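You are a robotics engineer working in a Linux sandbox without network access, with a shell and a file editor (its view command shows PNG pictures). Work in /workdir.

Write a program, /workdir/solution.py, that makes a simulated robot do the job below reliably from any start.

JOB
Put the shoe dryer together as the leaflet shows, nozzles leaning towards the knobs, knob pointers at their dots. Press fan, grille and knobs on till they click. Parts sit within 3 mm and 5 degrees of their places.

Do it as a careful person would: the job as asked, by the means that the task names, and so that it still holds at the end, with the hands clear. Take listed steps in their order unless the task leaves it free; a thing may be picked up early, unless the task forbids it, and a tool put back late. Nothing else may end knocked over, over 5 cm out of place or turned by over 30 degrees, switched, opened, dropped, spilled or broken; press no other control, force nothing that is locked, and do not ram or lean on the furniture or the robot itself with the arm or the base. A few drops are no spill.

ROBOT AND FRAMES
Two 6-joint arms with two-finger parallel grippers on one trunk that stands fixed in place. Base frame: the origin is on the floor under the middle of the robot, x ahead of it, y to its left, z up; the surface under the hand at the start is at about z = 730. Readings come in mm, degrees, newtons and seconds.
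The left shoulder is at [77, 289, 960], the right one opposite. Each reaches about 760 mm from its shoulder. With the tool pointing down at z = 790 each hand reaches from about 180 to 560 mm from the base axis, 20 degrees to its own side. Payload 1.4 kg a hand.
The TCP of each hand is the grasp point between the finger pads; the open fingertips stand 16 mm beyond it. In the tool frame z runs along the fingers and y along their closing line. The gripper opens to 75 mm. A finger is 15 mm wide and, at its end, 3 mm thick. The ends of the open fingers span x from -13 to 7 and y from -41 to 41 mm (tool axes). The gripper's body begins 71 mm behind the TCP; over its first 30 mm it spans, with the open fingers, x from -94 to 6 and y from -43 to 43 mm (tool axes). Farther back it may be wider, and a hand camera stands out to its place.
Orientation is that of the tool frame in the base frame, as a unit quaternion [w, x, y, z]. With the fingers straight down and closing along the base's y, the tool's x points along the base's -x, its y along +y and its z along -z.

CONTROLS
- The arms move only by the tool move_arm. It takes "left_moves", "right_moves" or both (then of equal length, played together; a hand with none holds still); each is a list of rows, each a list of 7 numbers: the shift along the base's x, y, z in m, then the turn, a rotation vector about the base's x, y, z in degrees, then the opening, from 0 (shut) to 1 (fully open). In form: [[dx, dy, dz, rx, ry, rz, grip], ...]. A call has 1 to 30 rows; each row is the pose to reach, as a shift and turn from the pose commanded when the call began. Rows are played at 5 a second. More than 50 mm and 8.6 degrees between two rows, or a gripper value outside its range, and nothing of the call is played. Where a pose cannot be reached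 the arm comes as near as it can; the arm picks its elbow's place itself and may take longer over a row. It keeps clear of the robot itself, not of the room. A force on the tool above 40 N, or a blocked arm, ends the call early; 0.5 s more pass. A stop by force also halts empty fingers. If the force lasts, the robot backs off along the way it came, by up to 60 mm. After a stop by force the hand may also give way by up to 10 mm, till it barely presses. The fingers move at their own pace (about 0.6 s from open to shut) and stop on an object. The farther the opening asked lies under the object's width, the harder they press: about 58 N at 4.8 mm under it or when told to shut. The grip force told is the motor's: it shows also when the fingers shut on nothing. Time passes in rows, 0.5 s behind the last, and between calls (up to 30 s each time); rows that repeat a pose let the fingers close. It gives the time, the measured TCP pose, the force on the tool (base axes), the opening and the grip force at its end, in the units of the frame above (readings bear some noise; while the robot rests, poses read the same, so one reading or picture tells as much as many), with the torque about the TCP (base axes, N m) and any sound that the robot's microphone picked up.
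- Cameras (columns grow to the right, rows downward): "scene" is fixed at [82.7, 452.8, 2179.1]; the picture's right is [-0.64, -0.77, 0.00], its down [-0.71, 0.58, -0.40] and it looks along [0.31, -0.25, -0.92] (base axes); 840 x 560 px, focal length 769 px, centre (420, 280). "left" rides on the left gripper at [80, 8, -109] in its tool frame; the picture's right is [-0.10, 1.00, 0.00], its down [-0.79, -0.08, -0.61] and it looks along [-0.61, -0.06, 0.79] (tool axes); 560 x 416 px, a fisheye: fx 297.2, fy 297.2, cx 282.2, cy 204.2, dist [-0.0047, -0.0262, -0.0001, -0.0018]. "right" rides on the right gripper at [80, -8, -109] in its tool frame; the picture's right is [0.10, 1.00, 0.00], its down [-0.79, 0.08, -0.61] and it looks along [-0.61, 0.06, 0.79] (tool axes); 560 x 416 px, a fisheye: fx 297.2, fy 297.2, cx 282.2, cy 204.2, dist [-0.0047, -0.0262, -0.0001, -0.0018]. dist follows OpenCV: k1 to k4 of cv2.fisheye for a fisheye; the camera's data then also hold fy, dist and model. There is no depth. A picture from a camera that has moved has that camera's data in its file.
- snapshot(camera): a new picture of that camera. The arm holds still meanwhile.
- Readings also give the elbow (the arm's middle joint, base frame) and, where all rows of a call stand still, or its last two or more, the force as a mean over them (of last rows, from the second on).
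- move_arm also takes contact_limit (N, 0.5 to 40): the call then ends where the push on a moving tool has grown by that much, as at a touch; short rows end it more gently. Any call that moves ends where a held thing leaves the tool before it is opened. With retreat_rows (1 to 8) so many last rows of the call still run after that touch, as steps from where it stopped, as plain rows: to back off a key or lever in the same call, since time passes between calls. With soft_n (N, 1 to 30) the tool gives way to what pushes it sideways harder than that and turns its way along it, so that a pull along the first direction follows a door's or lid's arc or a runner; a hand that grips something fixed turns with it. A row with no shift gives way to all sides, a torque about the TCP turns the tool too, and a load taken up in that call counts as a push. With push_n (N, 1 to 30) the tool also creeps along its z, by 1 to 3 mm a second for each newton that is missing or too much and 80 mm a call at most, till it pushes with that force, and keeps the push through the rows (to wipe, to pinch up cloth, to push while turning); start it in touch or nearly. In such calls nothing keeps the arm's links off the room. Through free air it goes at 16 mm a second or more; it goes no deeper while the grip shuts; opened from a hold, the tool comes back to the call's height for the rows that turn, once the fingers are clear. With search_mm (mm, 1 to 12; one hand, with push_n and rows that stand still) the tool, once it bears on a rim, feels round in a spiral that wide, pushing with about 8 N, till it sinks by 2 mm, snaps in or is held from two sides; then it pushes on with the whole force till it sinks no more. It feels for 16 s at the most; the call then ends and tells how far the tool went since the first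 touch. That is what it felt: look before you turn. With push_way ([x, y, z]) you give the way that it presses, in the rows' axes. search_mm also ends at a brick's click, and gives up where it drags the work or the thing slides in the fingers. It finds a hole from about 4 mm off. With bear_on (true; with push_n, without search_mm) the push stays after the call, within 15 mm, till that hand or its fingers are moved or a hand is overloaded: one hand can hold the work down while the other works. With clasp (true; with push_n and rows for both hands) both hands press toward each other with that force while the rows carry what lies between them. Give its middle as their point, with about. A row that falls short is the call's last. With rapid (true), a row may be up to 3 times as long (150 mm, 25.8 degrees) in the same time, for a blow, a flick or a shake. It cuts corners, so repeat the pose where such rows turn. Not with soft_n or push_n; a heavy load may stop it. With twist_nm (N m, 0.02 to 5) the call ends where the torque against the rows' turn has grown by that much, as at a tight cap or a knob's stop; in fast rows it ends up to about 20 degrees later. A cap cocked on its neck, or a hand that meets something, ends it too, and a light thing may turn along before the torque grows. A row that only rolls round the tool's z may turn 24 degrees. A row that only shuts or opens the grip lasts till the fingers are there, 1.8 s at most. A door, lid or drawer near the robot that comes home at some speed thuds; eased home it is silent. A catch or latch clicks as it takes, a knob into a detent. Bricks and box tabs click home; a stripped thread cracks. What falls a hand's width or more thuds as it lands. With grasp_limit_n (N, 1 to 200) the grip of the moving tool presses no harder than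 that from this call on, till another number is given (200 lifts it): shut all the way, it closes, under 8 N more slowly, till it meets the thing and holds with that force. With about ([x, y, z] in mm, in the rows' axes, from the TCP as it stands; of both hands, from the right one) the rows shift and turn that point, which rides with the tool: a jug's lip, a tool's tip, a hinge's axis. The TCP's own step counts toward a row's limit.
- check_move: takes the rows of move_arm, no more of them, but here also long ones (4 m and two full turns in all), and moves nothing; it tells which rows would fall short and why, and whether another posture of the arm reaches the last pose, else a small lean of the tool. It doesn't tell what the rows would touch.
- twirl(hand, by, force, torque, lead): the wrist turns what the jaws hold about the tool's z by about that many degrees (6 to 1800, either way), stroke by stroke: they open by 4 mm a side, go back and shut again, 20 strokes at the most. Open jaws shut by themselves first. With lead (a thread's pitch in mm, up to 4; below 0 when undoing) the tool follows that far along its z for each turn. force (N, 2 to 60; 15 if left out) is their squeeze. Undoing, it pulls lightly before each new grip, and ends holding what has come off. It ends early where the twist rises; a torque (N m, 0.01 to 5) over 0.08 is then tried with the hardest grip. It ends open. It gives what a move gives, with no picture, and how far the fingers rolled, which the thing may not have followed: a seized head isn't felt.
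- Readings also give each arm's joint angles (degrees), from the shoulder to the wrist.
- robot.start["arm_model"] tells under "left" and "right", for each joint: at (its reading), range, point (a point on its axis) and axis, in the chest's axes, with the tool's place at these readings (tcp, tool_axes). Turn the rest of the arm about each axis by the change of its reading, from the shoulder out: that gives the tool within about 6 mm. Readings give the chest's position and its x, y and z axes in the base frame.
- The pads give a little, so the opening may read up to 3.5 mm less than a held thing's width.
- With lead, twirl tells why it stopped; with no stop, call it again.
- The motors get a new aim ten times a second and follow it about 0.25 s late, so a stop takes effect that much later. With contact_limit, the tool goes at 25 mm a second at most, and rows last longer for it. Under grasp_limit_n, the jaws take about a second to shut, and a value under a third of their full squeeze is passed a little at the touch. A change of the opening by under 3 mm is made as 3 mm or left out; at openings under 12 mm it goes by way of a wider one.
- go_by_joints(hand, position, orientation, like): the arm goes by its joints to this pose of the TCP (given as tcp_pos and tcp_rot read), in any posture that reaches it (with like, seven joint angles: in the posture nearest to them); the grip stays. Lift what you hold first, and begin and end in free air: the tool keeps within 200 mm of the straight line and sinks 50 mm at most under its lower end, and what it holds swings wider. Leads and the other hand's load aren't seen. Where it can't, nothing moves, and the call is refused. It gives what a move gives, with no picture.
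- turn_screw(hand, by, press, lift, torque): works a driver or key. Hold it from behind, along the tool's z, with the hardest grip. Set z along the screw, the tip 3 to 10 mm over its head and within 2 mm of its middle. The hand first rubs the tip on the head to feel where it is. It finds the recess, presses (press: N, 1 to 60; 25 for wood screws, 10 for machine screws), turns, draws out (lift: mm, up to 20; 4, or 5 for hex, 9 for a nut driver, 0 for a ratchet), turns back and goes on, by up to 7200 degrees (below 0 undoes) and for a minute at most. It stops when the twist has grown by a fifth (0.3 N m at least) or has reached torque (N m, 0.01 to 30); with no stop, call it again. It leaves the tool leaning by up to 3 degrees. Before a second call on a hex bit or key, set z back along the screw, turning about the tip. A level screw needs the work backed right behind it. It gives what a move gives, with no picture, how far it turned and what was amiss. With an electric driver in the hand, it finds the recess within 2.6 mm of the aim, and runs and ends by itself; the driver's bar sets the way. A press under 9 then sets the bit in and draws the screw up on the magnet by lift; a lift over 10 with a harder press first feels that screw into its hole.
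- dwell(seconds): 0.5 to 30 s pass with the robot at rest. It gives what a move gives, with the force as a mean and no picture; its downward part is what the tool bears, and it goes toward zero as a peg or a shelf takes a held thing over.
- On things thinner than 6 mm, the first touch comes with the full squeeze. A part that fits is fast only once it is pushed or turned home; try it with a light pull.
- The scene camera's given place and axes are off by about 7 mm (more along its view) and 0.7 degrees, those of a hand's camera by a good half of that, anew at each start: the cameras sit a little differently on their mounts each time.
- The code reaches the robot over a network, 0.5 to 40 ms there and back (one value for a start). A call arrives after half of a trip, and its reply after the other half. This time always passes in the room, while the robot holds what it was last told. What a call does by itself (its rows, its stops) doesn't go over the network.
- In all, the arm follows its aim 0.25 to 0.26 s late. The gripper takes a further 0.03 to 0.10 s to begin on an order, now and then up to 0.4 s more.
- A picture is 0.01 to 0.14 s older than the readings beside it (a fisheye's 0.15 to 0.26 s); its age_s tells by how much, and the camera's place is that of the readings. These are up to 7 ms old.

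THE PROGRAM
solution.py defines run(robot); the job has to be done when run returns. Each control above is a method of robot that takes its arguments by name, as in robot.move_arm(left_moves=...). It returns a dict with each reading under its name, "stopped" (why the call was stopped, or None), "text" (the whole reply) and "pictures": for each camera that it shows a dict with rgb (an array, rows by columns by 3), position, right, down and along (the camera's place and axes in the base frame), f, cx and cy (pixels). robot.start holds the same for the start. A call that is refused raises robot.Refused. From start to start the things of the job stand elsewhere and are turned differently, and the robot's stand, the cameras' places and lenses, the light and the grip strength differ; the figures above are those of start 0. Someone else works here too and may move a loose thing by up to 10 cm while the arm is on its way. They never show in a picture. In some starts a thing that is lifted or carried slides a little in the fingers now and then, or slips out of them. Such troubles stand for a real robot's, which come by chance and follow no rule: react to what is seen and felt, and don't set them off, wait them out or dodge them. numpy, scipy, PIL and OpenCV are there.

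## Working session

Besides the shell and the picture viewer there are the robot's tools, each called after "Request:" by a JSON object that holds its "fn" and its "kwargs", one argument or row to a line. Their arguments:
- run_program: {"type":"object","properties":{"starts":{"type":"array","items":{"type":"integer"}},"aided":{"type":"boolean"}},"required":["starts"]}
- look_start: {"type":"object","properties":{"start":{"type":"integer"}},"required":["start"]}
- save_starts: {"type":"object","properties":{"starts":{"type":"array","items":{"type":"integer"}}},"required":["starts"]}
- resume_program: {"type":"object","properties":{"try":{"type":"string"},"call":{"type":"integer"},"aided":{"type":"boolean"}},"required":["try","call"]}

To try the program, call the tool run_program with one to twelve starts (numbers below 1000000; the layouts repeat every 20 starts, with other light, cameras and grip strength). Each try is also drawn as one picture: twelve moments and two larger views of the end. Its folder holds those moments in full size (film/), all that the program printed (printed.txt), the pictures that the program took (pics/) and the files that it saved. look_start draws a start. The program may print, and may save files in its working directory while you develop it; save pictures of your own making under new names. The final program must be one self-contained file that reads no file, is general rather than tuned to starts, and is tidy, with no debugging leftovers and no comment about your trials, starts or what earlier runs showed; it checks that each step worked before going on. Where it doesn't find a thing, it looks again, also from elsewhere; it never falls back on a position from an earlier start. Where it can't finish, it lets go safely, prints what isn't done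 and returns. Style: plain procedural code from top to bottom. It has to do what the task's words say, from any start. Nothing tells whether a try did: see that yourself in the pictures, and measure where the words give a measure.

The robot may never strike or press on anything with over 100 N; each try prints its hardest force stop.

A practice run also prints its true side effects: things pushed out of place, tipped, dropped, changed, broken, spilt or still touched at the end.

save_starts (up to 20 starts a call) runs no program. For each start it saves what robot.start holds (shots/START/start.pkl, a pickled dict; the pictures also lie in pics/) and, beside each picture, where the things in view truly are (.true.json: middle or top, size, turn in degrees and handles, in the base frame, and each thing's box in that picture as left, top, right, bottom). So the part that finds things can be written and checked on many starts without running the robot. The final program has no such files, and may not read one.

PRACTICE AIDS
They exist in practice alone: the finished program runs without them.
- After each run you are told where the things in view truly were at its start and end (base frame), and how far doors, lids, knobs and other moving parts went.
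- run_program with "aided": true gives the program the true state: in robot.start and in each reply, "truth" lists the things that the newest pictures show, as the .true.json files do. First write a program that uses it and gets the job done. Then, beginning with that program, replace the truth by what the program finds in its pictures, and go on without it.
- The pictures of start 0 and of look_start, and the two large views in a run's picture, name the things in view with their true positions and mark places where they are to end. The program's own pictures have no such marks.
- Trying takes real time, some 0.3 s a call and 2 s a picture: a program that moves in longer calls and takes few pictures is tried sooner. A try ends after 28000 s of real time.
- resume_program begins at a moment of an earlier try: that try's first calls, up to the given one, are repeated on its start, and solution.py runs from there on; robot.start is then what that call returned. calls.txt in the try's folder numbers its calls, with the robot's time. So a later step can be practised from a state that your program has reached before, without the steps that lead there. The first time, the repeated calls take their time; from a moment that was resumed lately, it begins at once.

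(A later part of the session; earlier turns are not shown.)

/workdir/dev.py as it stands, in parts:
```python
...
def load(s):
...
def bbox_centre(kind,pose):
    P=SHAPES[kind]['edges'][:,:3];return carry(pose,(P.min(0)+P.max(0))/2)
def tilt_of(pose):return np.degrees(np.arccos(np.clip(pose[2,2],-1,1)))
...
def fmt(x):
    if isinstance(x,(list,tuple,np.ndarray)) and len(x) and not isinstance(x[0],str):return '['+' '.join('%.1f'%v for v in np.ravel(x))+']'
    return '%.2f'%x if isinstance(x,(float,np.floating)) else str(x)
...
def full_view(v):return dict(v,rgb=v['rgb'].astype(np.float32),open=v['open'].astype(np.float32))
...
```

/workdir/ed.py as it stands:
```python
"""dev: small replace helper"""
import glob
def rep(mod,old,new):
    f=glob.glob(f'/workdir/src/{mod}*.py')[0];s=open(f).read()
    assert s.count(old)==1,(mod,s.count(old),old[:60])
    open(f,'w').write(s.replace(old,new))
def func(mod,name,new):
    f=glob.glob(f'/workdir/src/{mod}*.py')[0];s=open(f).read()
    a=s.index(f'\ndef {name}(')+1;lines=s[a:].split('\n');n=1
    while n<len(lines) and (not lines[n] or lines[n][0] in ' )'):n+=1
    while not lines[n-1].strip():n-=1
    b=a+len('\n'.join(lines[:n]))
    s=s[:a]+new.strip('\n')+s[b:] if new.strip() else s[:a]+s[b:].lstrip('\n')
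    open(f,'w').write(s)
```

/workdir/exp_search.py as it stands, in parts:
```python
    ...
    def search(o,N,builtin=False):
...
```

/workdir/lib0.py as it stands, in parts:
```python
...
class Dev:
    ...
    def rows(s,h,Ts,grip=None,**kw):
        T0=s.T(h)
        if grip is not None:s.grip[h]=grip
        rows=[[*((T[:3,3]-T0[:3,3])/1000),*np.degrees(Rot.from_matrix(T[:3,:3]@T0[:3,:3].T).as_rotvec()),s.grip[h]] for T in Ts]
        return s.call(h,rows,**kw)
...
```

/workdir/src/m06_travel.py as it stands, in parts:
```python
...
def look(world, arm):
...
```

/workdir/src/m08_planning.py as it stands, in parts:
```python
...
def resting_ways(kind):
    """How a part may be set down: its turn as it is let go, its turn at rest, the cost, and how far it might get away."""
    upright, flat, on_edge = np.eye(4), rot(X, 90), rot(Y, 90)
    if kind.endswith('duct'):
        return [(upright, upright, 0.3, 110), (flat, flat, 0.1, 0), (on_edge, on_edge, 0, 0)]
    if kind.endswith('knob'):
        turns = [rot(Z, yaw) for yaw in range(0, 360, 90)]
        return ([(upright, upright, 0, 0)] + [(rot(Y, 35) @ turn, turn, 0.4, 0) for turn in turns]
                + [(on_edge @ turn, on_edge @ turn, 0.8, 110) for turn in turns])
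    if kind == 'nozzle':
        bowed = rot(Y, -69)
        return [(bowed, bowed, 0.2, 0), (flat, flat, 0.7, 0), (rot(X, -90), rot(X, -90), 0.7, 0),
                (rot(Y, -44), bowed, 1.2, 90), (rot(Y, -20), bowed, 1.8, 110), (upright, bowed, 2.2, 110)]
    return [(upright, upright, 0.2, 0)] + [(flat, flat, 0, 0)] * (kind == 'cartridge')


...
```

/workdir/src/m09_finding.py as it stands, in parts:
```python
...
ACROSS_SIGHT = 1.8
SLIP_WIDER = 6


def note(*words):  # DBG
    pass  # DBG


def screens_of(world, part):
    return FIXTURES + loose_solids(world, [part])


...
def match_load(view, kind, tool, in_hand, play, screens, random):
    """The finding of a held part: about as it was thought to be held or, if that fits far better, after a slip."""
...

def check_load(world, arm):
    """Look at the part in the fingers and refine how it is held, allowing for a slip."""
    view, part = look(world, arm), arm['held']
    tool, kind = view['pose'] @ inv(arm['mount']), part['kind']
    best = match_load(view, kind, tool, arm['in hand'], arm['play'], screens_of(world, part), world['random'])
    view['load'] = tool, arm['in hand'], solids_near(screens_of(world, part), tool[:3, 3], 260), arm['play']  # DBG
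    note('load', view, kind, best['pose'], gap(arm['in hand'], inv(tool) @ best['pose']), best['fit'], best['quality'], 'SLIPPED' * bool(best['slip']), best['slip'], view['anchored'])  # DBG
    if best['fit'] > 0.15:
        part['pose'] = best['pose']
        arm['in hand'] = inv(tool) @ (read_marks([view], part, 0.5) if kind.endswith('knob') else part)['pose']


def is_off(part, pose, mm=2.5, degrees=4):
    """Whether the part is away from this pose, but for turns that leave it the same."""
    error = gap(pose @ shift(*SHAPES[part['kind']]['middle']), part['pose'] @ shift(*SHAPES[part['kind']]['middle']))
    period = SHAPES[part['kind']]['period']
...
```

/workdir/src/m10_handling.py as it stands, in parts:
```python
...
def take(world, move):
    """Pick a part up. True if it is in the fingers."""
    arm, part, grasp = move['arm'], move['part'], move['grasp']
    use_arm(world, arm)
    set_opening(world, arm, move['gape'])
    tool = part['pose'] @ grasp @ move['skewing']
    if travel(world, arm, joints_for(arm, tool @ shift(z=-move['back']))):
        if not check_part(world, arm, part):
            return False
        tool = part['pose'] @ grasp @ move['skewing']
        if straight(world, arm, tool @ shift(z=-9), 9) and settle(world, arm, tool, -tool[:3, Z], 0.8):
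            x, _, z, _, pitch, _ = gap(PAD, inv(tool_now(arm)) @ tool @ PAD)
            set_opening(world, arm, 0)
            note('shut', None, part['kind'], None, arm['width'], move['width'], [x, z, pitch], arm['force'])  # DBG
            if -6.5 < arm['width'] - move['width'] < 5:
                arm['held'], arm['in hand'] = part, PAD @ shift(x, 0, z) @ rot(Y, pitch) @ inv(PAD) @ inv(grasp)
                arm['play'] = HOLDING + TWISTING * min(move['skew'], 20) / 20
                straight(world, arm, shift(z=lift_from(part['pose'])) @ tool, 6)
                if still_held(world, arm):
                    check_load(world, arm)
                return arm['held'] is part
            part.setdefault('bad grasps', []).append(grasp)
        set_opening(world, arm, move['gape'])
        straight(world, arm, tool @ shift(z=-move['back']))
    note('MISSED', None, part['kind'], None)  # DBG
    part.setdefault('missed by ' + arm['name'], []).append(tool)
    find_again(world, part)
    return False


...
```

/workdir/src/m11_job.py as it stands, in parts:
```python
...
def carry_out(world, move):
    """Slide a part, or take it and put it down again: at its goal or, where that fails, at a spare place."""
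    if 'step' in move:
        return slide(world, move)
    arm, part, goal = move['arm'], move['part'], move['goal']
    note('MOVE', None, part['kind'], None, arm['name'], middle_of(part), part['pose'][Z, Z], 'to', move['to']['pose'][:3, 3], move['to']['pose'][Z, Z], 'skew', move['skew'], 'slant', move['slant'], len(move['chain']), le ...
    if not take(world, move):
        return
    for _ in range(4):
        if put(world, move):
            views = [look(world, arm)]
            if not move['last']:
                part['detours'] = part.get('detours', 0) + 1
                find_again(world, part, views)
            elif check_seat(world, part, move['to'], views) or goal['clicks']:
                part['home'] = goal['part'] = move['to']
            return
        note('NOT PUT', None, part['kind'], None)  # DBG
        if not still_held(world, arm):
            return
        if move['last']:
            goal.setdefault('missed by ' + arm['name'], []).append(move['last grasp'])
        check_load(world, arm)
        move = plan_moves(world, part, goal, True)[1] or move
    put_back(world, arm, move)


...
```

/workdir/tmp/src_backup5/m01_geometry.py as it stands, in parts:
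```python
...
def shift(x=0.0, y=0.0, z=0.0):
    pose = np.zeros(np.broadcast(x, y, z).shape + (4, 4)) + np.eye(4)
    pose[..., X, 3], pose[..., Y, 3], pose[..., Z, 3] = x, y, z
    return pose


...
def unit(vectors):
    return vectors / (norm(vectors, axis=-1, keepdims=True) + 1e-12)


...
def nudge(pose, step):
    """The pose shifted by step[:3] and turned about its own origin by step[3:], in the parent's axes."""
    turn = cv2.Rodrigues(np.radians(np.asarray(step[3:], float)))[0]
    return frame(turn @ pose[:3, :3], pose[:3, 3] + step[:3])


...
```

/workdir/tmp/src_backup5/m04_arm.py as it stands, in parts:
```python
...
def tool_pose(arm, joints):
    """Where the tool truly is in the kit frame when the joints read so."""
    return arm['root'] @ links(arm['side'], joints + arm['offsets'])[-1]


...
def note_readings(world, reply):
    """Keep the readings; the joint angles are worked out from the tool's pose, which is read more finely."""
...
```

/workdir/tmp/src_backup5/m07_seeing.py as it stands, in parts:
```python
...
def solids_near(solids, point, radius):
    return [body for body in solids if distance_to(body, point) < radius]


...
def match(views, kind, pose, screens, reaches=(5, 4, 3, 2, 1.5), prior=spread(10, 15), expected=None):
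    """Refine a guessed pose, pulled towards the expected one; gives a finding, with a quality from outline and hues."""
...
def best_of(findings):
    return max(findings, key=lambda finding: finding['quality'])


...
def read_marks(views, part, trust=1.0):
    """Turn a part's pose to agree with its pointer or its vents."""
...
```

```bash
cd /workdir; cat > tmp/e4.py <<'EOF'
from ed import *
rep('m08','''        bowed = rot(Y, -69)
        return [(bowed, bowed, 0.2, 0), (flat, flat, 0.7, 0), (rot(X, -90), rot(X, -90), 0.7, 0),
                (rot(Y, -44), bowed, 1.2, 90), (rot(Y, -20), bowed, 1.8, 110), (upright, bowed, 2.2, 110)]
''','''        return [(rot(Y, -69), rot(Y, -69), 0.2, 0)] + [(rot(X, side * tilt), rot(X, side * 90), cost, stray) for side in (1, -1)
                                                       for tilt, cost, stray in ((90, 0.7, 0), (58, 1.3, 90), (35, 1.9, 100))]
''')
EOF
PYTHONPATH=. python3 tmp/e4.py; pkill -f t39.py; cat tmp/d1.txt | tail -n +4; python3 t53.py | sed -n '/finish/,+3p';  (python3 t39.py 3 10 0 1 2 5 6 7 8 9 > tmp/d1.txt & python3 t39.py 12 14 11 13 15 16 17 18 19 4 > tmp/d2.txt & sleep 540; cat tmp/d1.txt tmp/d2.txt)
```

```text
1 [449.  41.] fa:r du:r gr:l ca:l ca:l he:l ti:r lo:l/105> lo:l/50 lo:l/110> lo:l/60 lo:l lo:l sh:l sh:l no:rs21> no:rs14/85> no:l> no:r/65 no:r/79> no:r no:l/61 no:l   95
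finish [ 64 154]
Counter({1.9: 111, 1.3: 88, 0.2: 74, 0.7: 19}) Counter({1.9: 66, 0.2: 55, 1.3: 44})
5.598312153472857 5.078103542327881
10 (np.float64(5.565730413915628), [(np.int64(1), np.int64(527), np.int64(652), np.int64(527)), (np.int64(1), np.int64(885), np.int64(0), np.int64(885))])
3 [499.  -9.] fa:r du:r gr:l ca:l ca:l he:l ti:r/90> ti:r lo:l/85> lo:l/55 lo:ls14/130> lo:r/55 lo:l lo:l/105> lo:l/50 sh:l sh:l/65 no:r> no:r/72> no:l/61 no:r> no:r> no:r/58 no:l/60 no:r   91
10 [449.  41.] EARLY SLIDE:r[-105.0 0.0] fa:l du:r gr:l ca:l ca:l he:l ti:l lo:l/85> lo:l lo:l/55 lo:l lo:l/120> lo:r/55 sh:l/120> sh:r/65 sh:r/50 no:r> no:l/61 no:r no:r> no:l/60 no:rs21/60> no:r/65   145
0 [499.  -9.] EARLY SLIDE:l[-39.4 6.9] EARLY lo:ls32/135> fa:r du:r gr:l ca:l ca:l he:l ti:r lo:l lo:ls30/120> lo:r/55 lo:l lo:r/70 sh:l sh:r no:r/130> no:r> no:r/72 no:r no:l/60 no:r   70
1 [449.  41.] fa:r du:r gr:l ca:l ca:l he:l ti:r lo:l/105> lo:l/50 lo:l/110> lo:l/60 lo:l lo:l sh:l sh:l no:rs21> no:rs14/85> no:l> no:r/65 no:r> no:r/65 no:l no:r   98
12 [549. -59.] EARLY lo:rs28/75> EARLY SLIDE:l[-35.0 60.6] EARLY SLIDE:l[-6.4 36.2] EARLY SLIDE:l[-18.2 103.4] EARLY no:rs21> fa:r du:r gr:r ca:l/55 ca:l> ca:r he:r ti:r lo:l/105> lo:l/55 lo:r lo:l lo:l/90 sh:ls21/130> sh:l/65 sh:l/130> sh:r/70 no:rs15/135> no:r/61 no:r no:r/55> no:r no:r/60   102
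14 [499.  41.] fa:l du:r gr:l ca:l ca:r he:l ti:l lo:l lo:l/115> lo:r/55 lo:l lo:l/105> lo:l/55 sh:l sh:ls30/110> sh:r/55 no:r/59> no:r/68> no:l/61 no:r> no:r/60 no:l/60 no:r   72
11 [449.  -9.] fa:r du:r gr:l ca:l ca:r he:l ti:l lo:l lo:l/115> lo:r/55 lo:l lo:r sh:l sh:l/55 SLIDE:r[-0.0 -105.0] no:r/95> no:l> no:r> no:l/61 no:r no:l no:r   172
13 [449.  -9.] fa:r du:r gr:l ca:l ca:l he:r ti:r lo:l lo:l/100> lo:r/60 lo:l lo:l/120> lo:l/55 sh:l sh:r/50 no:rs15> no:l/61 no:r no:r/110> no:l> no:l no:r   85
15 [449. -59.] EARLY lo:r> fa:r du:r gr:r ca:l ca:l he:l ti:r lo:l lo:ls14/65 lo:l lo:r sh:l sh:l/125> sh:r/55 no:r/55> no:r/100> no:r/72 no:r no:r no:r   50
```

```bash
cd /workdir; cat > t54.py <<'EOF'
"""offline test of match_load on stored tiles with low fit"""
from dev import *
import dev,re
for run in sys.argv[1:]:
    T=pickle.load(open(f'runs/{run}/tiles.pkl','rb'));N={int(l.split('#')[-1]):l for l in open(f'runs/{run}/notes.txt') if '#' in l}
    for i,(tag,kind,pose,v) in enumerate(T):
        if tag!='load' or 'truth' not in v:continue
        fit=float(re.search(r'\] (-?[\d.]+) ',N[i])[1])
        if fit>0.4:continue
        v=full_view(v);tool,ih,scr=v['load'][:3];t=time.time()
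        b=match_load(v,kind,tool,ih,HOLDING,scr,np.random.default_rng(0));tr=v['truth']
        print(run[4:],i,kind,'old %.2f e%.1f t%.0f'%(fit,norm(bbox_centre(kind,pose)-tr['c']),tilt_of(pose)),'new %.2f e%.1f t%.0f'%(b['fit'],norm(bbox_centre(kind,b['pose'])-tr['c']),tilt_of(b['pose'])),'true t',tr['tilt'],'slip',b['slip'],'%.1fs'%(time.time()-t),flush=True)
EOF
sleep 200; python3 t54.py 025_start10 025_start12 025_start0 025_start4; tail -n +5 tmp/d1.txt; tail -n +6 tmp/d2.txt
```

```text
start10 4 fan wheel old 0.38 e0.2 t1 new 0.39 e0.2 t1 true t 1 slip 0 1.0s
start10 5 fan wheel old 0.16 e3.7 t1 new 0.25 e5.8 t2 true t 24 slip 6 0.8s
start10 6 fan wheel old 0.24 e1.0 t1 new 0.23 e1.0 t0 true t 23 slip 0 0.8s
start10 7 fan wheel old 0.25 e2.0 t0 new 0.23 e1.9 t0 true t 24 slip 0 0.9s
start10 21 cartridge old 0.22 e2.1 t1 new 0.42 e4.2 t9 true t 0 slip 1 0.2s
start10 23 cartridge old 0.38 e3.6 t0 new 0.39 e3.6 t0 true t 9 slip 0 0.7s
start10 24 cartridge old 0.39 e4.5 t0 new 0.39 e4.5 t0 true t 9 slip 0 0.6s
start10 25 cartridge old 0.39 e4.1 t0 new 0.38 e4.1 t0 true t 9 slip 0 0.7s
start10 33 heat knob old 0.33 e0.9 t2 new 0.32 e0.9 t2 true t 0 slip 0 0.6s
start10 43 timer knob old 0.26 e1.1 t0 new 0.47 e0.5 t0 true t 1 slip 1 0.2s
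start10 62 long duct old 0.38 e2.5 t1 new 0.56 e1.5 t2 true t 2 slip 1 0.3s
start10 67 long duct old 0.40 e1.0 t0 new 0.42 e1.8 t0 true t 1 slip 0 0.4s
start10 68 long duct old 0.40 e0.7 t1 new 0.39 e0.7 t1 true t 1 slip 0 1.0s
start10 77 long duct old 0.37 e2.8 t91 new 0.38 e2.7 t91 true t 91 slip 0 0.8s
start10 78 long duct old 0.38 e0.7 t90 new 0.53 e1.9 t92 true t 90 slip 6 1.2s
start10 87 short duct old 0.31 e4.6 t91 new 0.54 e5.0 t107 true t 91 slip 6 0.9s
start10 89 short duct old 0.37 e2.6 t91 new 0.38 e2.6 t90 true t 90 slip 0 1.0s
start10 92 short duct old 0.39 e3.0 t2 new 0.39 e3.0 t2 true t 4 slip 0 0.9s
start10 108 nozzle old 0.28 e2.2 t70 new 0.41 e2.7 t75 true t 70 slip 1 0.4s
start10 109 nozzle old 0.13 e2.5 t70 new 0.33 e3.1 t87 true t 69 slip 1 0.9s
start10 110 nozzle old 0.40 e4.6 t68 new 0.41 e4.5 t68 true t 51 slip 0 0.2s
start10 113 nozzle old 0.39 e1.9 t69 new 0.38 e1.9 t69 true t 69 slip 0 0.9s
start10 114 nozzle old 0.32 e2.6 t1 new 0.31 e2.5 t1 true t 2 slip 0 0.8s
start10 115 nozzle old 0.33 e2.9 t0 new 0.33 e2.9 t0 true t 1 slip 0 0.6s
start10 124 nozzle old 0.22 e2.3 t70 new 0.25 e1.3 t69 true t 70 slip 0 0.7s
start10 125 nozzle old 0.21 e1.1 t1 new 0.24 e1.2 t1 true t 2 slip 0 0.8s
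start10 126 nozzle old 0.26 e1.5 t0 new 0.25 e1.5 t0 true t 1 slip 0 0.9s
start10 131 nozzle old 0.36 e0.7 t0 new 0.36 e0.7 t0 true t 1 slip 0 0.7s
start10 136 nozzle old 0.40 e1.6 t70 new 0.40 e1.5 t70 true t 70 slip 0 0.3s
start10 138 nozzle old 0.38 e1.4 t0 new 0.39 e1.4 t0 true t 1 slip 0 0.7s
start10 142 nozzle old 0.23 e1.6 t69 new 0.22 e1.7 t69 true t 69 slip 0 0.9s
start10 143 nozzle old 0.25 e2.7 t0 new 0.35 e4.7 t7 true t 1 slip 6 0.7s
start10 144 nozzle old 0.28 e2.7 t0 new 0.28 e2.7 t0 true t 1 slip 0 0.7s
start10 159 nozzle old 0.40 e1.4 t1 new 0.41 e1.4 t1 true t 1 slip 0 0.3s
start10 167 nozzle old 0.30 e1.0 t68 new 0.31 e1.4 t68 true t 69 slip 0 0.8s
start10 168 nozzle old 0.36 e3.1 t1 new 0.37 e3.1 t1 true t 2 slip 0 0.6s
start10 173 nozzle old 0.34 e1.0 t0 new 0.34 e1.0 t0 true t 1 slip 0 0.5s
start12 1 long duct old 0.39 e1.7 t26 new 0.39 e1.6 t26 true t 25 slip 0 0.8s
start12 25 grille old 0.35 e0.5 t1 new 0.35 e0.5 t1 true t 1 slip 0 1.1s
start12 48 heat knob old 0.31 e1.3 t1 new 0.32 e1.3 t1 true t 1 slip 0 0.4s
start12 49 heat knob old 0.35 e1.0 t1 new 0.36 e1.0 t1 true t 1 slip 0 0.5s
start12 51 heat knob old 0.37 e0.6 t1 new 0.37 e0.6 t1 true t 1 slip 0 0.5s
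start12 55 timer knob old 0.29 e1.3 t1 new 0.46 e2.1 t2 true t 1 slip 6 0.5s
start12 58 timer knob old 0.29 e0.8 t0 new 0.29 e0.8 t0 true t 1 slip 0 0.6s
start12 73 long duct old 0.38 e0.6 t0 new 0.38 e0.6 t0 true t 1 slip 0 0.9s
start12 82 long duct old 0.36 e2.0 t0 new 0.37 e2.0 t0 true t 0 slip 0 0.8s
start12 83 long duct old 0.40 e2.8 t0 new 0.40 e2.8 t0 true t 0 slip 0 0.7s
start12 100 long duct old 0.40 e0.8 t101 new 0.40 e0.7 t101 true t 100 slip 0 0.3s
start12 116 long duct old 0.35 e7.4 t1 new 0.35 e7.4 t1 true t 2 slip 0 0.9s
start12 123 long duct old 0.32 e8.2 t90 new 0.32 e8.2 t90 true t 91 slip 0 0.9s
start12 124 long duct old 0.30 e8.9 t90 new 0.31 e9.0 t90 true t 91 slip 0 0.8s
start12 128 long duct old 0.31 e1.5 t1 new 0.32 e1.5 t1 true t 4 slip 0 0.7s
start12 143 short duct old 0.29 e4.1 t91 new 0.49 e9.0 t108 true t 91 slip 6 0.7s
start12 144 short duct old 0.38 e2.5 t90 new 0.36 e2.7 t90 true t 90 slip 0 0.8s
start12 145 short duct old 0.31 e3.3 t90 new 0.39 e5.8 t96 true t 90 slip 1 0.8s
start12 153 short duct old 0.36 e1.8 t90 new 0.56 e2.3 t88 true t 86 slip 1 0.3s
start12 158 nozzle old 0.17 e8.4 t6 new 0.37 e3.4 t6 true t 5 slip 1 0.9s
start12 161 nozzle old 0.35 e2.8 t129 new 0.33 e2.7 t129 true t 126 slip 0 1.0s
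start12 162 nozzle old 0.28 e1.2 t90 new 0.29 e1.2 t90 true t 89 slip 0 0.7s
start12 163 nozzle old 0.31 e0.7 t90 new 0.31 e0.7 t90 true t 89 slip 0 0.8s
start12 166 nozzle old 0.32 e2.1 t68 new 0.32 e2.0 t68 true t 70 slip 0 0.8s
start12 167 nozzle old 0.32 e2.6 t2 new 0.32 e2.6 t2 true t 3 slip 0 0.7s
start12 168 nozzle old 0.33 e2.1 t1 new 0.33 e2.1 t1 true t 2 slip 0 0.7s
start12 172 nozzle old 0.24 e4.2 t68 new 0.23 e4.2 t69 true t 69 slip 0 0.6s
start12 173 nozzle old 0.23 e3.6 t1 new 0.23 e3.6 t1 true t 2 slip 0 0.8s
start12 174 nozzle old 0.24 e5.0 t0 new 0.23 e5.0 t0 true t 1 slip 0 0.8s
start12 184 nozzle old 0.21 e2.0 t69 new 0.20 e2.0 t69 true t 69 slip 0 0.7s
start12 185 nozzle old 0.28 e1.7 t1 new 0.29 e1.7 t2 true t 2 slip 0 0.5s
start12 186 nozzle old 0.32 e2.0 t0 new 0.33 e2.0 t0 true t 0 slip 0 0.5s
start12 191 nozzle old 0.22 e2.7 t1 new 0.22 e2.7 t1 true t 1 slip 0 0.8s
start12 196 nozzle old 0.37 e2.5 t6 new 0.36 e2.7 t6 true t 6 slip 0 1.0s
start12 201 nozzle old 0.40 e1.0 t1 new 0.40 e1.0 t1 true t 2 slip 0 0.9s
start12 204 nozzle old 0.40 e1.1 t0 new 0.43 e1.2 t0 true t 1 slip 0 0.4s
start12 210 nozzle old 0.21 e2.7 t87 new 0.22 e2.7 t87 true t 87 slip 0 0.7s
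start12 211 nozzle old 0.24 e2.8 t0 new 0.26 e2.7 t0 true t 4 slip 0 1.0s
start12 212 nozzle old 0.26 e3.2 t1 new 0.28 e3.2 t1 true t 3 slip 0 0.9s
start0 7 long duct old 0.12 e12.1 t89 new 0.36 e14.1 t100 true t 91 slip 1 0.7s
start0 8 long duct old 0.34 e11.8 t89 new 0.35 e11.7 t89 true t 82 slip 0 0.8s
start0 9 long duct old 0.39 e11.4 t90 new 0.43 e11.3 t90 true t 83 slip 0 0.2s
start4 16 cartridge old 0.37 e1.5 t1 new 0.38 e1.5 t1 true t 2 slip 0 0.5s
start4 17 cartridge old 0.34 e2.3 t1 new 0.59 e3.8 t2 true t 2 slip 6 0.5s
start4 26 heat knob old 0.17 e2.3 t101 new 0.16 e2.3 t101 true t 89 slip 0 0.5s
start4 30 short duct old 0.37 e1.2 t0 new 0.36 e1.3 t0 true t 1 slip 0 0.7s
start4 36 heat knob old 0.27 e1.8 t91 new 0.27 e1.8 t91 true t 92 slip 0 0.5s
start4 37 heat knob old 0.28 e2.8 t90 new 0.44 e4.5 t84 true t 91 slip 6 0.5s
start4 40 heat knob old 0.15 e1.3 t90 new 0.15 e1.3 t90 true t 87 slip 0 0.6s
start4 41 heat knob old 0.28 e1.7 t1 new 0.28 e1.7 t1 true t 1 slip 0 0.5s
start4 42 heat knob old 0.28 e1.4 t0 new 0.28 e1.4 t0 true t 2 slip 0 0.5s
start4 43 heat knob old 0.31 e1.3 t0 new 0.31 e1.2 t0 true t 1 slip 0 0.5s
start4 49 timer knob old 0.40 e1.1 t0 new 0.39 e1.1 t0 true t 1 slip 0 0.6s
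start4 50 timer knob old 0.24 e1.3 t0 new 0.24 e1.3 t0 true t 1 slip 0 0.6s
start4 59 long duct old 0.26 e4.9 t97 new 0.30 e6.6 t97 true t 92 slip 0 0.9s
start4 60 long duct old 0.29 e1.3 t90 new 0.31 e1.2 t90 true t 84 slip 0 1.1s
start4 61 long duct old 0.36 e2.2 t90 new 0.36 e2.3 t90 true t 84 slip 0 1.1s
start4 91 nozzle old 0.27 e2.0 t0 new 0.30 e2.3 t1 true t 3 slip 0 1.1s
start4 92 nozzle old 0.21 e3.4 t0 new 0.21 e3.4 t0 true t 2 slip 0 0.9s
start4 93 nozzle old 0.22 e3.3 t0 new 0.22 e3.3 t0 true t 1 slip 0 0.9s
2 [399. -59.] fa:r du:r gr:r ca:l ca:l he:rs21 ti:l lo:l lo:l/105> lo:r/60 lo:l/120> lo:rs15/50 lo:l/105> lo:r/60> lo:r sh:l sh:r SLIDE:r[15.3 12.9] no:rs21/125> no:r no:rs15/65 no:r no:r   173
5 [399.  41.] fa:r du:r gr:l ca:l ca:l he:r ti:r lo:l lo:l/90> lo:r/55 lo:l lo:l sh:l sh:l no:r/53> no:l/61 no:r no:r/72 no:r/95> no:l> no:l   63
6 [499.  -9.] fa:r du:r gr:r ca:l ca:l/50 he:l ti:r lo:l lo:ls15/85> lo:r/60 lo:l lo:l sh:l/50 sh:l> sh:r no:r/53 no:r no:r no:r   48
7 [449.  91.] EARLY sh:l/120> fa:r du:r gr:l ca:l ca:l he:l ti:l lo:l lo:l lo:l lo:l sh:l sh:r/50 no:l no:r/105> no:l> no:r/65 no:r> no:l/61 no:r   90
16 [449.  41.] fa:l du:r gr:l ca:l ca:l he:l ti:r/110> ti:r lo:l lo:ls32/105> lo:l/50 lo:l lo:l sh:l sh:l no:r/90> no:r/85> no:l/61 no:r no:r/72 no:r/80   65
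17 [449.  41.] fa:r du:r gr:l ca:ls21 ca:l he:ls21 ti:l lo:l/120> lo:l/110> lo:l/60 lo:r/55 lo:l lo:l sh:l sh:r no:r> no:l/55 no:r/61 no:r no:r   74
18 [399.  -9.] fa:r du:r gr:r ca:l ca:l he:r ti:r lo:l lo:l/85> lo:r/60 lo:l lo:l sh:l sh:l/125> sh:r/65 no:r no:r no:r no:r> no:r/65   107
```

```bash
cd /workdir; cat tv.py; sed -n '/^def edge_evidence(/,/^def look_alikes/p' src/m07_seeing.py; python3 tv.py runs/025_start10 5 21 23 87 109 124 142 143 -s300 -c4
```

```text
"""tv.py run idx... : tiles of recorded fits (and raw crops with -r, full with -f)"""
from dev import *
run=glob.glob(f'runs/{sys.argv[1]}*')[0] if '/' not in sys.argv[1] else sys.argv[1];T=pickle.load(open(run+'/tiles.pkl','rb'));ims=[];lab=[]
size=int(([a[2:] for a in sys.argv if a.startswith('-s')]+[330])[0]);cols=int(([a[2:] for a in sys.argv if a.startswith('-c')]+[4])[0])
for i in [int(a) for a in sys.argv[2:] if a[0]!='-']:
    tag,kind,pose,v=T[i];v=full_view(v)
    if '-f' in sys.argv:ims.append(bgr(v));lab.append(i);continue
    ims.append(tile2(v,kind,pose,size));lab.append(f'{i} {tag}')
    if '-r' in sys.argv:
        al=project(v,carry(pose,SHAPES[kind]['inside']));c=np.clip((al.max(0)+al.min(0))/2,0,[559,415]);w=int(min((al.max(0)-al.min(0)).max(),300)*.65)+5
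        ims.append(cv2.resize(cv2.getRectSubPix(bgr(v),(2*w,2*w),(float(c[0]),float(c[1]))),(size,size),interpolation=cv2.INTER_CUBIC));lab.append('')
mont(ims,cols,'tmp/v.png',labels=lab)
def edge_evidence(view, shape, pose, reach, screens):
    """Find the shape's outline in a view: its points, their pixel offsets and slopes, and which were found."""
    eye = carry(inv(pose), view['pose'][:3, 3])
    edges, marks = shape['edges'], shape['marks']
    facing = [np.sum((eye - edges[:, :3]) * edges[:, k:k + 3], 1) for k in (6, 9)]
    outline = facing[0] * facing[1] < 0
    edges = edges[outline, :6] * np.where(facing[1][outline, None] > 0, [1, 1, 1, -1, -1, -1], 1)
    edges = edges[~hidden(eye, edges[:, :3], shape['solids'], -0.7)]
    if shape['hue'] == GREY:
        edges = edges[carry(pose, edges[:, :3])[:, Z] > TABLE + 6]
    rays, light, dark = unit(eye - marks[:, :3]), marks[:, 6:9], marks[:, 9:]
    shaded = ((light - dark) @ pose[Z, :3] > 0.6) | np.all(light == dark, 1)
    marks = marks[shaded & (np.sum(rays * light, 1) > 0.3) & (np.sum(rays * dark, 1) > 0.3), :6]
    is_mark = np.repeat([False, True], [len(edges), len(marks)])
    points = carry(pose, np.vstack([edges, marks])[:, :3])
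    pixels, normals, slopes = edge_geometry(view, points, np.vstack([edges, marks])[:, 3:] @ pose[:3, :3].T)
    shown = (sample(view['open'], pixels) > 0.99) & ~hidden(view['pose'][:3, 3], points, screens, 0.5)
    points, pixels, normals, slopes, is_mark = (a[shown] for a in (points, pixels, normals, slopes, is_mark))
    offsets = np.arange(-reach - 2.25, reach + 2.3, 0.5)
    line = pixels[:, None] + offsets[:, None] * normals[:, None]
    colours = sample(view['rgb'], line)
    column, row = np.moveaxis(np.clip(np.rint(line), 0, np.array(view['open'].shape[::-1]) - 1).astype(int), -1, 0)
    hues = view['hues'][row, column]
    own = uniform_filter1d((hues == shape['hue']) + 0.4 * (hues == UNSURE), 3, axis=1)
    step, middle = colours[:, 5:-2] - colours[:, 2:-5], (offsets[7:] + offsets[:-7]) / 2
    level = colours[:, 5:-2].mean(2) + colours[:, 2:-5].mean(2) + 40
    tinting = norm(step - step.mean(2, keepdims=True), axis=2)
    contrast = np.where(is_mark[:, None], np.maximum(step.sum(2), 0) / 2, np.hypot(norm(step, axis=2), 2 * tinting))
    border = np.where(is_mark[:, None], 0.7 * own[:, :-7], own[:, :-7] * (1.25 - own[:, 7:]) + 0.05)
    found, merit = best_peak(contrast, middle, border * np.exp(-0.5 * (middle / reach) ** 2) / level)
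    telling = np.where(is_mark, 1, 1 - 0.6 * own[:, -4:].mean(1))
    return points, found, slopes, merit > 0.03, np.maximum(telling, merit > 0.03)


def fit_shape(views, shape, pose, reaches, screens, prior, expected):
    """Move the pose till the shape's outline lies on the pictures' edges; also gives information and fit."""
    pivot = shift(*shape['middle'])
    pose, expected = pose @ pivot, expected @ pivot
    for reach in reaches:
        evidence = [edge_evidence(view, shape, pose @ inv(pivot), reach, screens) for view in views]
        points, offsets, slopes, found, telling = (np.concatenate(column) for column in zip(*evidence))
        rows = motion_rows(points[found], slopes[found], pose[:3, 3])
        step, information = robust_step(rows, offsets[found], 0.25 + reach / 5, prior, gap(pose, expected))
        pose = nudge(pose, step)
    fit = np.sum(np.exp(-0.5 * ((offsets[found] - rows @ step) / 0.6) ** 2)) / (telling.sum() + 20)
    return pose @ inv(pivot), information, fit


def look_alikes(kind):
```

View /workdir/tmp/v.png

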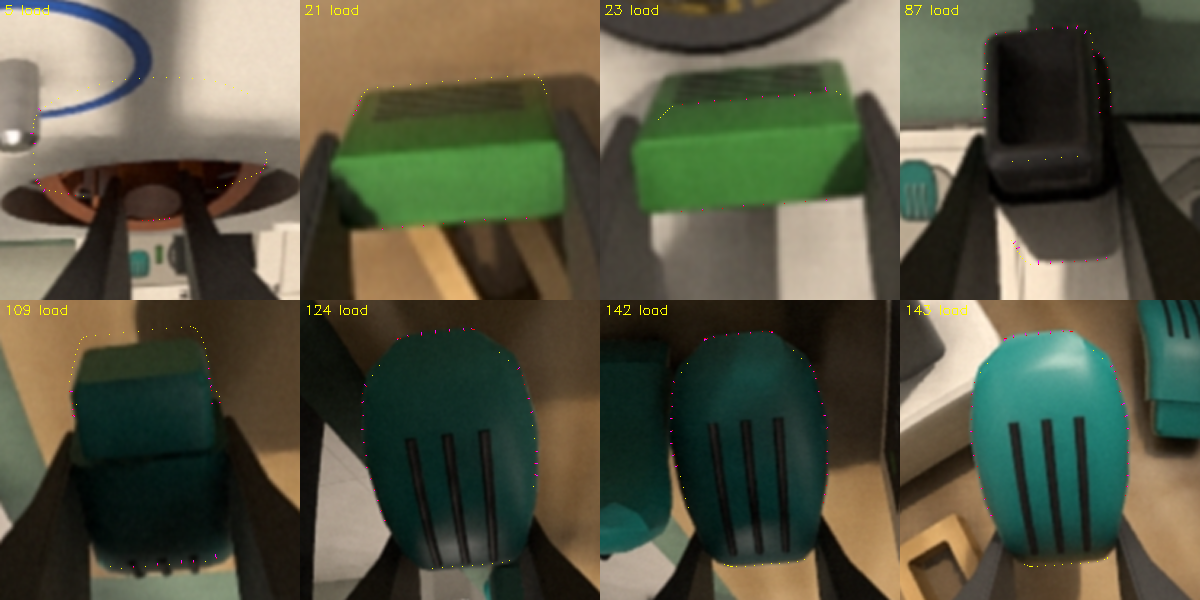

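```bash
cd /workdir; cat > tmp/e5.py <<'EOF'
from ed import *
rep('m09',"\nSLIP_WIDER = 6","")
func('m09','match_load','''
def match_load(world, arm, view, in_hand, may_slip):
    """The finding of the held part, about as it is thought to sit in the hand or, with may_slip, farther from that."""
    kind, tool = arm['held']['kind'], view['pose'] @ inv(arm['mount'])
    expected, pivot = tool @ in_hand, shift(*SHAPES[kind]['middle'])
    lever = np.eye(6)
    lever[:3, 3:] = np.radians(np.cross(np.eye(3), (in_hand @ pivot - PAD)[:3, 3])).T
    lever = np.kron(np.eye(2), tool[:3, :3]) @ lever
    scatter = lever @ np.diag(arm['play'] ** 2 + may_slip * SLIPPING ** 2) @ lever.T
    sight = unit((expected @ pivot - view['pose'])[:3, 3])
    scatter[:3, :3] += ACROSS_SIGHT ** 2 * (np.eye(3) - np.outer(sight, sight))
    count, reaches = (14, (9, 7, 5, 4, 3, 2, 1.5)) if may_slip else (4, (6, 4, 3, 2, 1.5))
    steps = np.vstack([np.zeros(6), world['random'].multivariate_normal(np.zeros(6), scatter, count)])
    tried = [match([view], kind, nudge(expected @ pivot, step) @ inv(pivot), screens_of(world, arm['held']), reaches,
                   inv(scatter), expected) for step in steps]
    for finding in tried:
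        step = gap(expected @ pivot, finding['pose'] @ pivot)
        finding['quality'] -= 0.012 * step @ inv(scatter) @ step
    return best_of(tried)
''')
func('m09','check_load','''
def check_load(world, arm):
    """Look at the part in the fingers and refine how it is held, allowing for a slip, or for one that only seemed so."""
    view, part = look(world, arm), arm['held']
    tool = view['pose'] @ inv(arm['mount'])
    best = best_of([match_load(world, arm, view, hold, False) for hold in [arm['in hand']] + arm['before slip']])
    slipped = match_load(world, arm, view, arm['in hand'], True)
    if slipped['quality'] > 1.2 * best['quality'] + 0.1:
        best, arm['before slip'] = slipped, arm['before slip'] or [arm['in hand']]
    view['load'] = tool, arm['in hand'], solids_near(screens_of(world, part), tool[:3, 3], 260), arm['play']  # DBG
    note('load', view, part['kind'], best['pose'], gap(arm['in hand'], inv(tool) @ best['pose']), best['fit'], best['quality'], 'SLIPPED' * (best is slipped), view['anchored'])  # DBG
    if best['fit'] > 0.15:
        part['pose'] = best['pose']
        arm['in hand'] = inv(tool) @ (read_marks([view], part, 0.5) if part['kind'].endswith('knob') else part)['pose']
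''')
rep('m10',"arm['play'] = HOLDING + TWISTING * min(move['skew'], 20) / 20","arm['play'], arm['before slip'] = HOLDING + TWISTING * min(move['skew'], 20) / 20, []")
EOF
PYTHONPATH=. python3 tmp/e5.py; grep -n -m1 -A45 "MOVE fan" runs/025_start10/notes.txt | cut -c1-190; tail -n +9 tmp/d1.txt; tail -n +9 tmp/d2.txt
```

```text
26:MOVE fan wheel left [-202.2 -152.2 -50.5] 0.95 to [21.0 0.0 -38.5] 1.00 skew 0.00 slant 45.00 1 95 168.51
27-check fan wheel [-1.5 -0.6 0.8 -0.2 -1.1 0.1] 0.64 0.68 ERR[-2.0 -1.1 1.2] tilt 19/19 #2
28-shut fan wheel 14.50 15.30 [0.0 0.6 -0.1] [-0.5 0.9 0.1]
29-load fan wheel [1.0 0.2 0.4 -0.1] 0.55 0.68 slip 0.72 [1.1 0.2 0.3 -0.1]  False ERR[-2.3 -1.3 -0.4] tilt 19/18 #3
30-load fan wheel [-0.1 -0.2 0.0 -0.3] 0.38 0.47 slip 0.44 [-0.4 -0.3 0.6 -0.7]  True ERR[-0.0 0.1 -0.2] tilt 1/1 #4
31-load fan wheel [-2.5 0.1 -1.3 -0.1] 0.16 0.16 slip 0.23 [-6.8 0.7 -0.3 -7.1]  True ERR[-3.0 -0.7 1.9] tilt 1/24 #5
32-landed fan wheel [-0.8 1.1 2.5 0.4 0.0 -0.1] [-3.8 2.3 8.4]
33-loaded fan wheel [-0.5 0.6 3.0 0.2 -0.3 0.0]
34-  stroke 2 -2.38 [-1.8 -2.4 0.4 0.1] [-2.5 2.3 5.8] 1.20 [0.0 0.0]
35-  stroke 3 -2.45 [-0.5 2.0 -0.0 -0.7] [0.7 -1.8 4.3] 1.26 [0.3 0.1]
36-  stroke 4 -2.41 [-0.4 -0.2 0.5 0.7] [-1.5 0.8 7.0] 1.40 [0.5 -0.2]
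37-  stroke 5 -2.57 [-1.9 -0.6 -0.3 -0.6] [1.6 -1.7 5.5] 1.56 [0.8 -0.1]
38-  stroke 6 -2.14 [0.4 0.8 1.0 0.6] [-7.1 2.7 5.5] 1.68 [1.0 -0.1]
39-  stroke 7 -2.14 [-2.5 -1.7 -0.0 0.1] [0.7 0.7 5.9] 1.76 [1.4 0.0]
40-  stroke 8 -2.60 [0.6 1.8 0.2 -0.2] [-2.5 -3.2 6.2] 1.82 [1.6 0.0]
41-  stroke 9 -1.77 [-2.5 -3.0 0.7 0.6] [-3.6 5.7 5.9] 1.87 [1.9 0.2]
42-  stroke 10 -2.26 [-0.1 2.6 0.2 -0.5] [-0.8 -2.8 5.5] 1.95 [2.3 0.2]
43-  stroke 11 -1.86 [-0.6 -1.4 0.8 1.1] [-5.1 3.6 6.5] 2.00 [2.4 0.0]
44-  stroke 12 -1.83 [-2.2 1.4 0.1 -0.2] [-1.0 -0.8 4.9] 2.00 [2.8 0.0]
45-correct fan wheel -2.20 -0.28
46-load fan wheel [0.0 -0.1 -0.1 0.1] 0.24 0.24 slip 0.30 [-5.0 0.1 2.0 -7.7]  True ERR[-0.4 0.1 0.9] tilt 1/23 #6
47-load fan wheel [0.0 -0.1 -0.0 0.0] 0.25 0.26 slip 0.28 [-4.7 -0.1 1.9 -7.7]  True ERR[-0.4 -0.9 1.7] tilt 0/24 #7
48-landed fan wheel [0.1 -0.5 1.3 0.1 0.4 -0.2] [-2.8 1.9 4.8]
49-loaded fan wheel [-0.1 -1.8 1.4 -0.1 0.1 -0.2]
50-  stroke 2 -0.77 [0.3 -1.9 0.4 0.8] [-2.2 1.2 2.6] 1.20 [0.0 0.0]
51-  stroke 3 0.12 [-3.5 -0.6 0.1 0.4] [2.1 -1.4 3.6] 1.23 [0.5 0.4]
52-  stroke 4 -0.27 [-1.9 -0.0 0.8 1.3] [-1.2 -2.5 3.4] 1.36 [1.3 0.5]
53-  stroke 5 2.48 [-8.5 -2.5 0.0 1.6] [0.9 -1.2 4.2] 1.29 [2.8 0.9]
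54-  stroke 6 2.96 [-6.6 -0.6 0.4 1.6] [-5.8 0.6 9.3] 1.29 [2.8 0.9]
55-  stroke 7 3.39 [-6.8 -2.6 1.1 1.8] [-3.6 1.2 9.0] 1.29 [2.8 0.9]
56-  stroke 8 3.03 [-5.5 -0.2 0.8 1.1] [-6.1 1.5 8.6] 1.29 [2.8 0.9]
57-  stroke 9 7.48 [-2.5 -1.4 0.9 1.5] [-3.2 2.0 3.7] 1.29 [2.8 0.9]
58-  stroke 10 7.61 [-2.1 -0.3 0.9 1.1] [-3.2 -1.2 10.5] 1.29 [2.8 0.9]
59-  stroke 11 7.39 [-1.5 -0.7 1.3 1.3] [-4.9 0.3 7.7] 1.29 [2.8 0.9]
60-  stroke 12 7.47 [-3.7 -1.8 0.7 0.8] [0.9 0.9 6.8] 1.29 [2.8 0.9]
61-  stroke 13 7.62 [-1.4 0.0 0.9 0.8] [-4.5 -0.4 7.5] 1.29 [2.8 0.9]
62-  stroke 14 7.60 [-3.6 -3.0 0.8 1.2] [-1.6 2.3 6.2] 1.29 [2.8 0.9]
63-  press 8 [-0.6 -0.1 -0.2 0.2 0.2 -0.2] [1.9 0.1 8.9] []
64-  press 11 [-0.7 3.2 -1.0 0.6 0.5 -0.1] [-1.5 1.6 11.3] []
65-  press 14 [-1.7 2.2 -1.0 0.7 0.4 -0.3] [0.3 -0.5 16.2] []
66-  press 17 [-1.6 4.0 -2.3 1.0 0.8 -0.2] [-0.3 0.1 17.5] ['snap']
67-seat fan wheel [0.0 0.0 0.0 0.0 0.0 0.0] 0.00 0.00 rivals [-0.0 0.3 0.3 0.1 2.1] ERR[0.0 0.0 0.0] tilt 0/0 #8
68-seat fan wheel [-0.1 -0.0 -0.1 0.1 -0.4 0.1] 0.70 0.83 rivals [3.7 3.3 4.8 3.4] ERR[-0.2 -0.1 -0.1] tilt 0/0 #9
69-plan dust filter 2.14 [2.1]
70-MOVE dust filter right [-170.1 -352.8 -53.8] 1.00 to [21.0 -0.0 -10.0] 1.00 skew 0.00 slant 20.00 1 178 255.16
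71-check dust filter [0.9 0.3 -1.0 0.8 -0.8 -0.5] 0.62 0.77 ERR[1.2 0.4 -0.5] tilt 0/0 #10
8 [399.  41.] EARLY sh:l/115> fa:l du:r gr:l ca:l ca:l he:r ti:r lo:l lo:l/120> lo:r/50 lo:l lo:l/115> lo:r sh:l sh:r/65 no:rs14> no:r/65> no:l/72 no:r no:r no:r   84
19 [499.  -9.] EARLY lo:ls21/100> fa:r du:r gr:r ca:l ca:l/60> ca:r he:l ti:r lo:l lo:l/120> lo:l/60 lo:l lo:l sh:l sh:l/50> sh:r no:r> no:l/65 no:r no:r/65 no:r   96
```

```bash
cd /workdir; cat rec.py; cat t51.py; python3 - <<'EOF'
from dev import *
L=pickle.load(open('runs/025_start10/log.pkl','rb'))
print(type(L),len(L));e=L[100];print([type(x) for x in e] if isinstance(e,(tuple,list)) else e.keys())
EOF
```

```text
"""dev: recording proxy for the robot"""
import pickle,time,cv2,numpy as np
class Rec:
    def __init__(s,robot):
        s.truth=None;s.r=robot;s.start=robot.start;s.Refused=robot.Refused;s.log=[('start',{},robot.start)]
    def __getattr__(s,n):
        f=getattr(s.r,n)
        def g(**kw):
            r=f(**kw)
            if n=='snapshot':t=r.get('truth');s.truth=t['things'] if isinstance(t,dict) else t
            s.log.append((n,kw,{k:v for k,v in r.items() if k!='pictures'}));return r
        return g
    def save(s,**extra):pickle.dump(dict(log=s.log,**extra),open('log.pkl','wb'))
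"""where the arm's links were at each stop"""
from dev import *
for run in [r for a in sys.argv[1:] for r in sorted(glob.glob(f'runs/{a}*'))]:
    w=pickle.load(open(run+'/world.pkl','rb'));L=pickle.load(open(run+'/log.pkl','rb'))['log']
    for i,(n,kw,r) in enumerate(L):
        if r.get('stopped') and 'left the tool' not in r['stopped']:
            note_readings(w,r);a=w['arms'][0 if 'left_moves' in kw else 1]
            E=[a['root']@l for l in links(a['side'],a['joints']+a['offsets'])]
            note_readings(w,L[i-1][2] if L[i-1][0]!='snapshot' else L[i-2][2]);q0=a['joints'];note_readings(w,r)
            rows=np.array(kw[a['name']+'_moves'])
            print(run[5:],i,r['stopped'][11:60],len(rows),'\n  q0',fmt(q0),'q',fmt(a['joints']),'\n  elbow',fmt(E[0][:3,3]),'wrist',fmt(E[1][:3,3]),'hand',fmt(E[2][:3,3]),'tcp',fmt(E[3][:3,3]),'cam',fmt(carry(E[3],[82,0,-121])),'goal shift',fmt(rows[-1,:3]*1000))
<class 'dict'> 1Traceback (most recent call last):
  File "<stdin>", line 3, in <module>
KeyError: 100
```

```bash
cd /workdir; cat > t55.py <<'EOF'
"""t55.py run a b : tool pose, width, force per call"""
from dev import *
run=glob.glob(f'runs/{sys.argv[1]}*')[0]
w=pickle.load(open(run+'/world.pkl','rb'));L=pickle.load(open(run+'/log.pkl','rb'))['log']
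for i in range(int(sys.argv[2]),int(sys.argv[3])):
    n,kw,r=L[i]
    if n=='snapshot':print(i,'snap',kw['camera']);continue
    note_readings(w,r);a=w['arms'][0 if 'left_moves' in kw else 1];rows=np.array(kw[a['name']+'_moves']);T=tool_pose(a,a['joints'])
    print(i,a['name'][0],len(rows),'cmd',fmt(rows[-1,:3]*1000),'tcp',fmt(T[:3,3]),'z',np.round(T[:3,2],2),'w',a['width'],'F',fmt(a['force']),r['stopped'] or '',re.findall('heard: (.*)',r['text']) or '')
EOF
python3 t55.py 025_start10 100 122
```

```text
100 l 5 cmd [-13.0 -11.5 -25.0] tcp [-199.2 -152.2 -18.0] z [-0.38 -0.28 -0.88] w 30.0 F [1.4 -0.4 -0.2]  
101 l 5 cmd [-4.0 1.9 -10.1] tcp [-203.0 -151.1 -27.7] z [-0.37 -0.28 -0.88] w 30.0 F [-2.1 3.5 1.5]  
102 l 5 cmd [-0.2 0.8 -0.3] tcp [-203.0 -150.0 -27.6] z [-0.37 -0.28 -0.89] w 30.0 F [1.0 -0.6 0.5]  
103 l 2 cmd [0.0 0.0 0.0] tcp [-203.5 -149.8 -28.4] z [-0.37 -0.28 -0.89] w 14.5 F [-0.5 0.9 0.1]  
104 l 7 cmd [0.6 -0.4 32.4] tcp [-205.0 -147.4 -4.7] z [-0.38 -0.26 -0.89] w 14.5 F [-0.7 0.3 -1.3]  
105 snap left
106 l 30 cmd [208.3 129.8 91.4] tcp [4.7 -24.1 107.1] z [ 0.71  0.06 -0.7 ] w 14.5 F [1.5 -0.2 -1.0]  
107 l 7 cmd [6.1 17.5 -56.7] tcp [13.7 -6.7 54.3] z [ 0.68  0.18 -0.71] w 14.5 F [-0.5 -0.3 0.2]  
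108 snap left
109 l 8 cmd [0.8 4.6 -37.7] tcp [16.9 -1.3 19.2] z [ 0.69  0.18 -0.71] w 14.5 F [-0.1 0.3 0.0]  
110 l 5 cmd [-1.9 -0.3 -8.0] tcp [18.5 -2.8 20.6] z [ 0.7   0.18 -0.7 ] w 14.5 F [-0.6 -1.1 4.3]  
111 l 5 cmd [-3.9 1.2 -9.1] tcp [19.1 -1.2 19.3] z [ 0.7   0.18 -0.7 ] w 14.5 F [-4.0 1.9 6.9]  
112 l 5 cmd [-4.4 -0.3 -7.8] tcp [14.1 -2.0 8.5] z [ 0.68  0.18 -0.71] w 14.5 F [-3.0 -0.2 5.1]  
113 l 5 cmd [1.0 0.4 2.5] tcp [14.0 -1.5 7.3] z [ 0.68  0.17 -0.72] w 14.5 F [-3.0 0.8 3.6]  
114 snap left
115 l 5 cmd [-0.2 -0.3 0.5] tcp [12.3 -1.5 6.1] z [ 0.67  0.18 -0.72] w 14.5 F [-0.6 -0.6 4.8]  
116 l 5 cmd [1.5 -0.4 1.5] tcp [12.4 -1.3 5.7] z [ 0.68  0.18 -0.71] w 14.5 F [-1.5 0.5 4.5]  
117 l 5 cmd [1.3 -0.6 1.9] tcp [12.9 -1.0 5.6] z [ 0.68  0.18 -0.71] w 14.5 F [-1.2 0.0 4.7]  
118 l 5 cmd [0.8 -0.9 2.0] tcp [13.1 -2.3 6.0] z [ 0.68  0.17 -0.72] w 14.5 F [-1.0 0.2 4.8]  
119 l 3 cmd [2.1 0.8 -2.5] tcp [13.7 -1.2 6.1] z [ 0.68  0.18 -0.71] w 14.5 F [-2.2 1.1 4.2]  
120 l 3 cmd [-16.8 7.8 -17.8] tcp [12.9 -1.0 5.3] z [ 0.68  0.18 -0.71] w 14.5 F [-3.8 2.3 8.4]  
121 snap left
```

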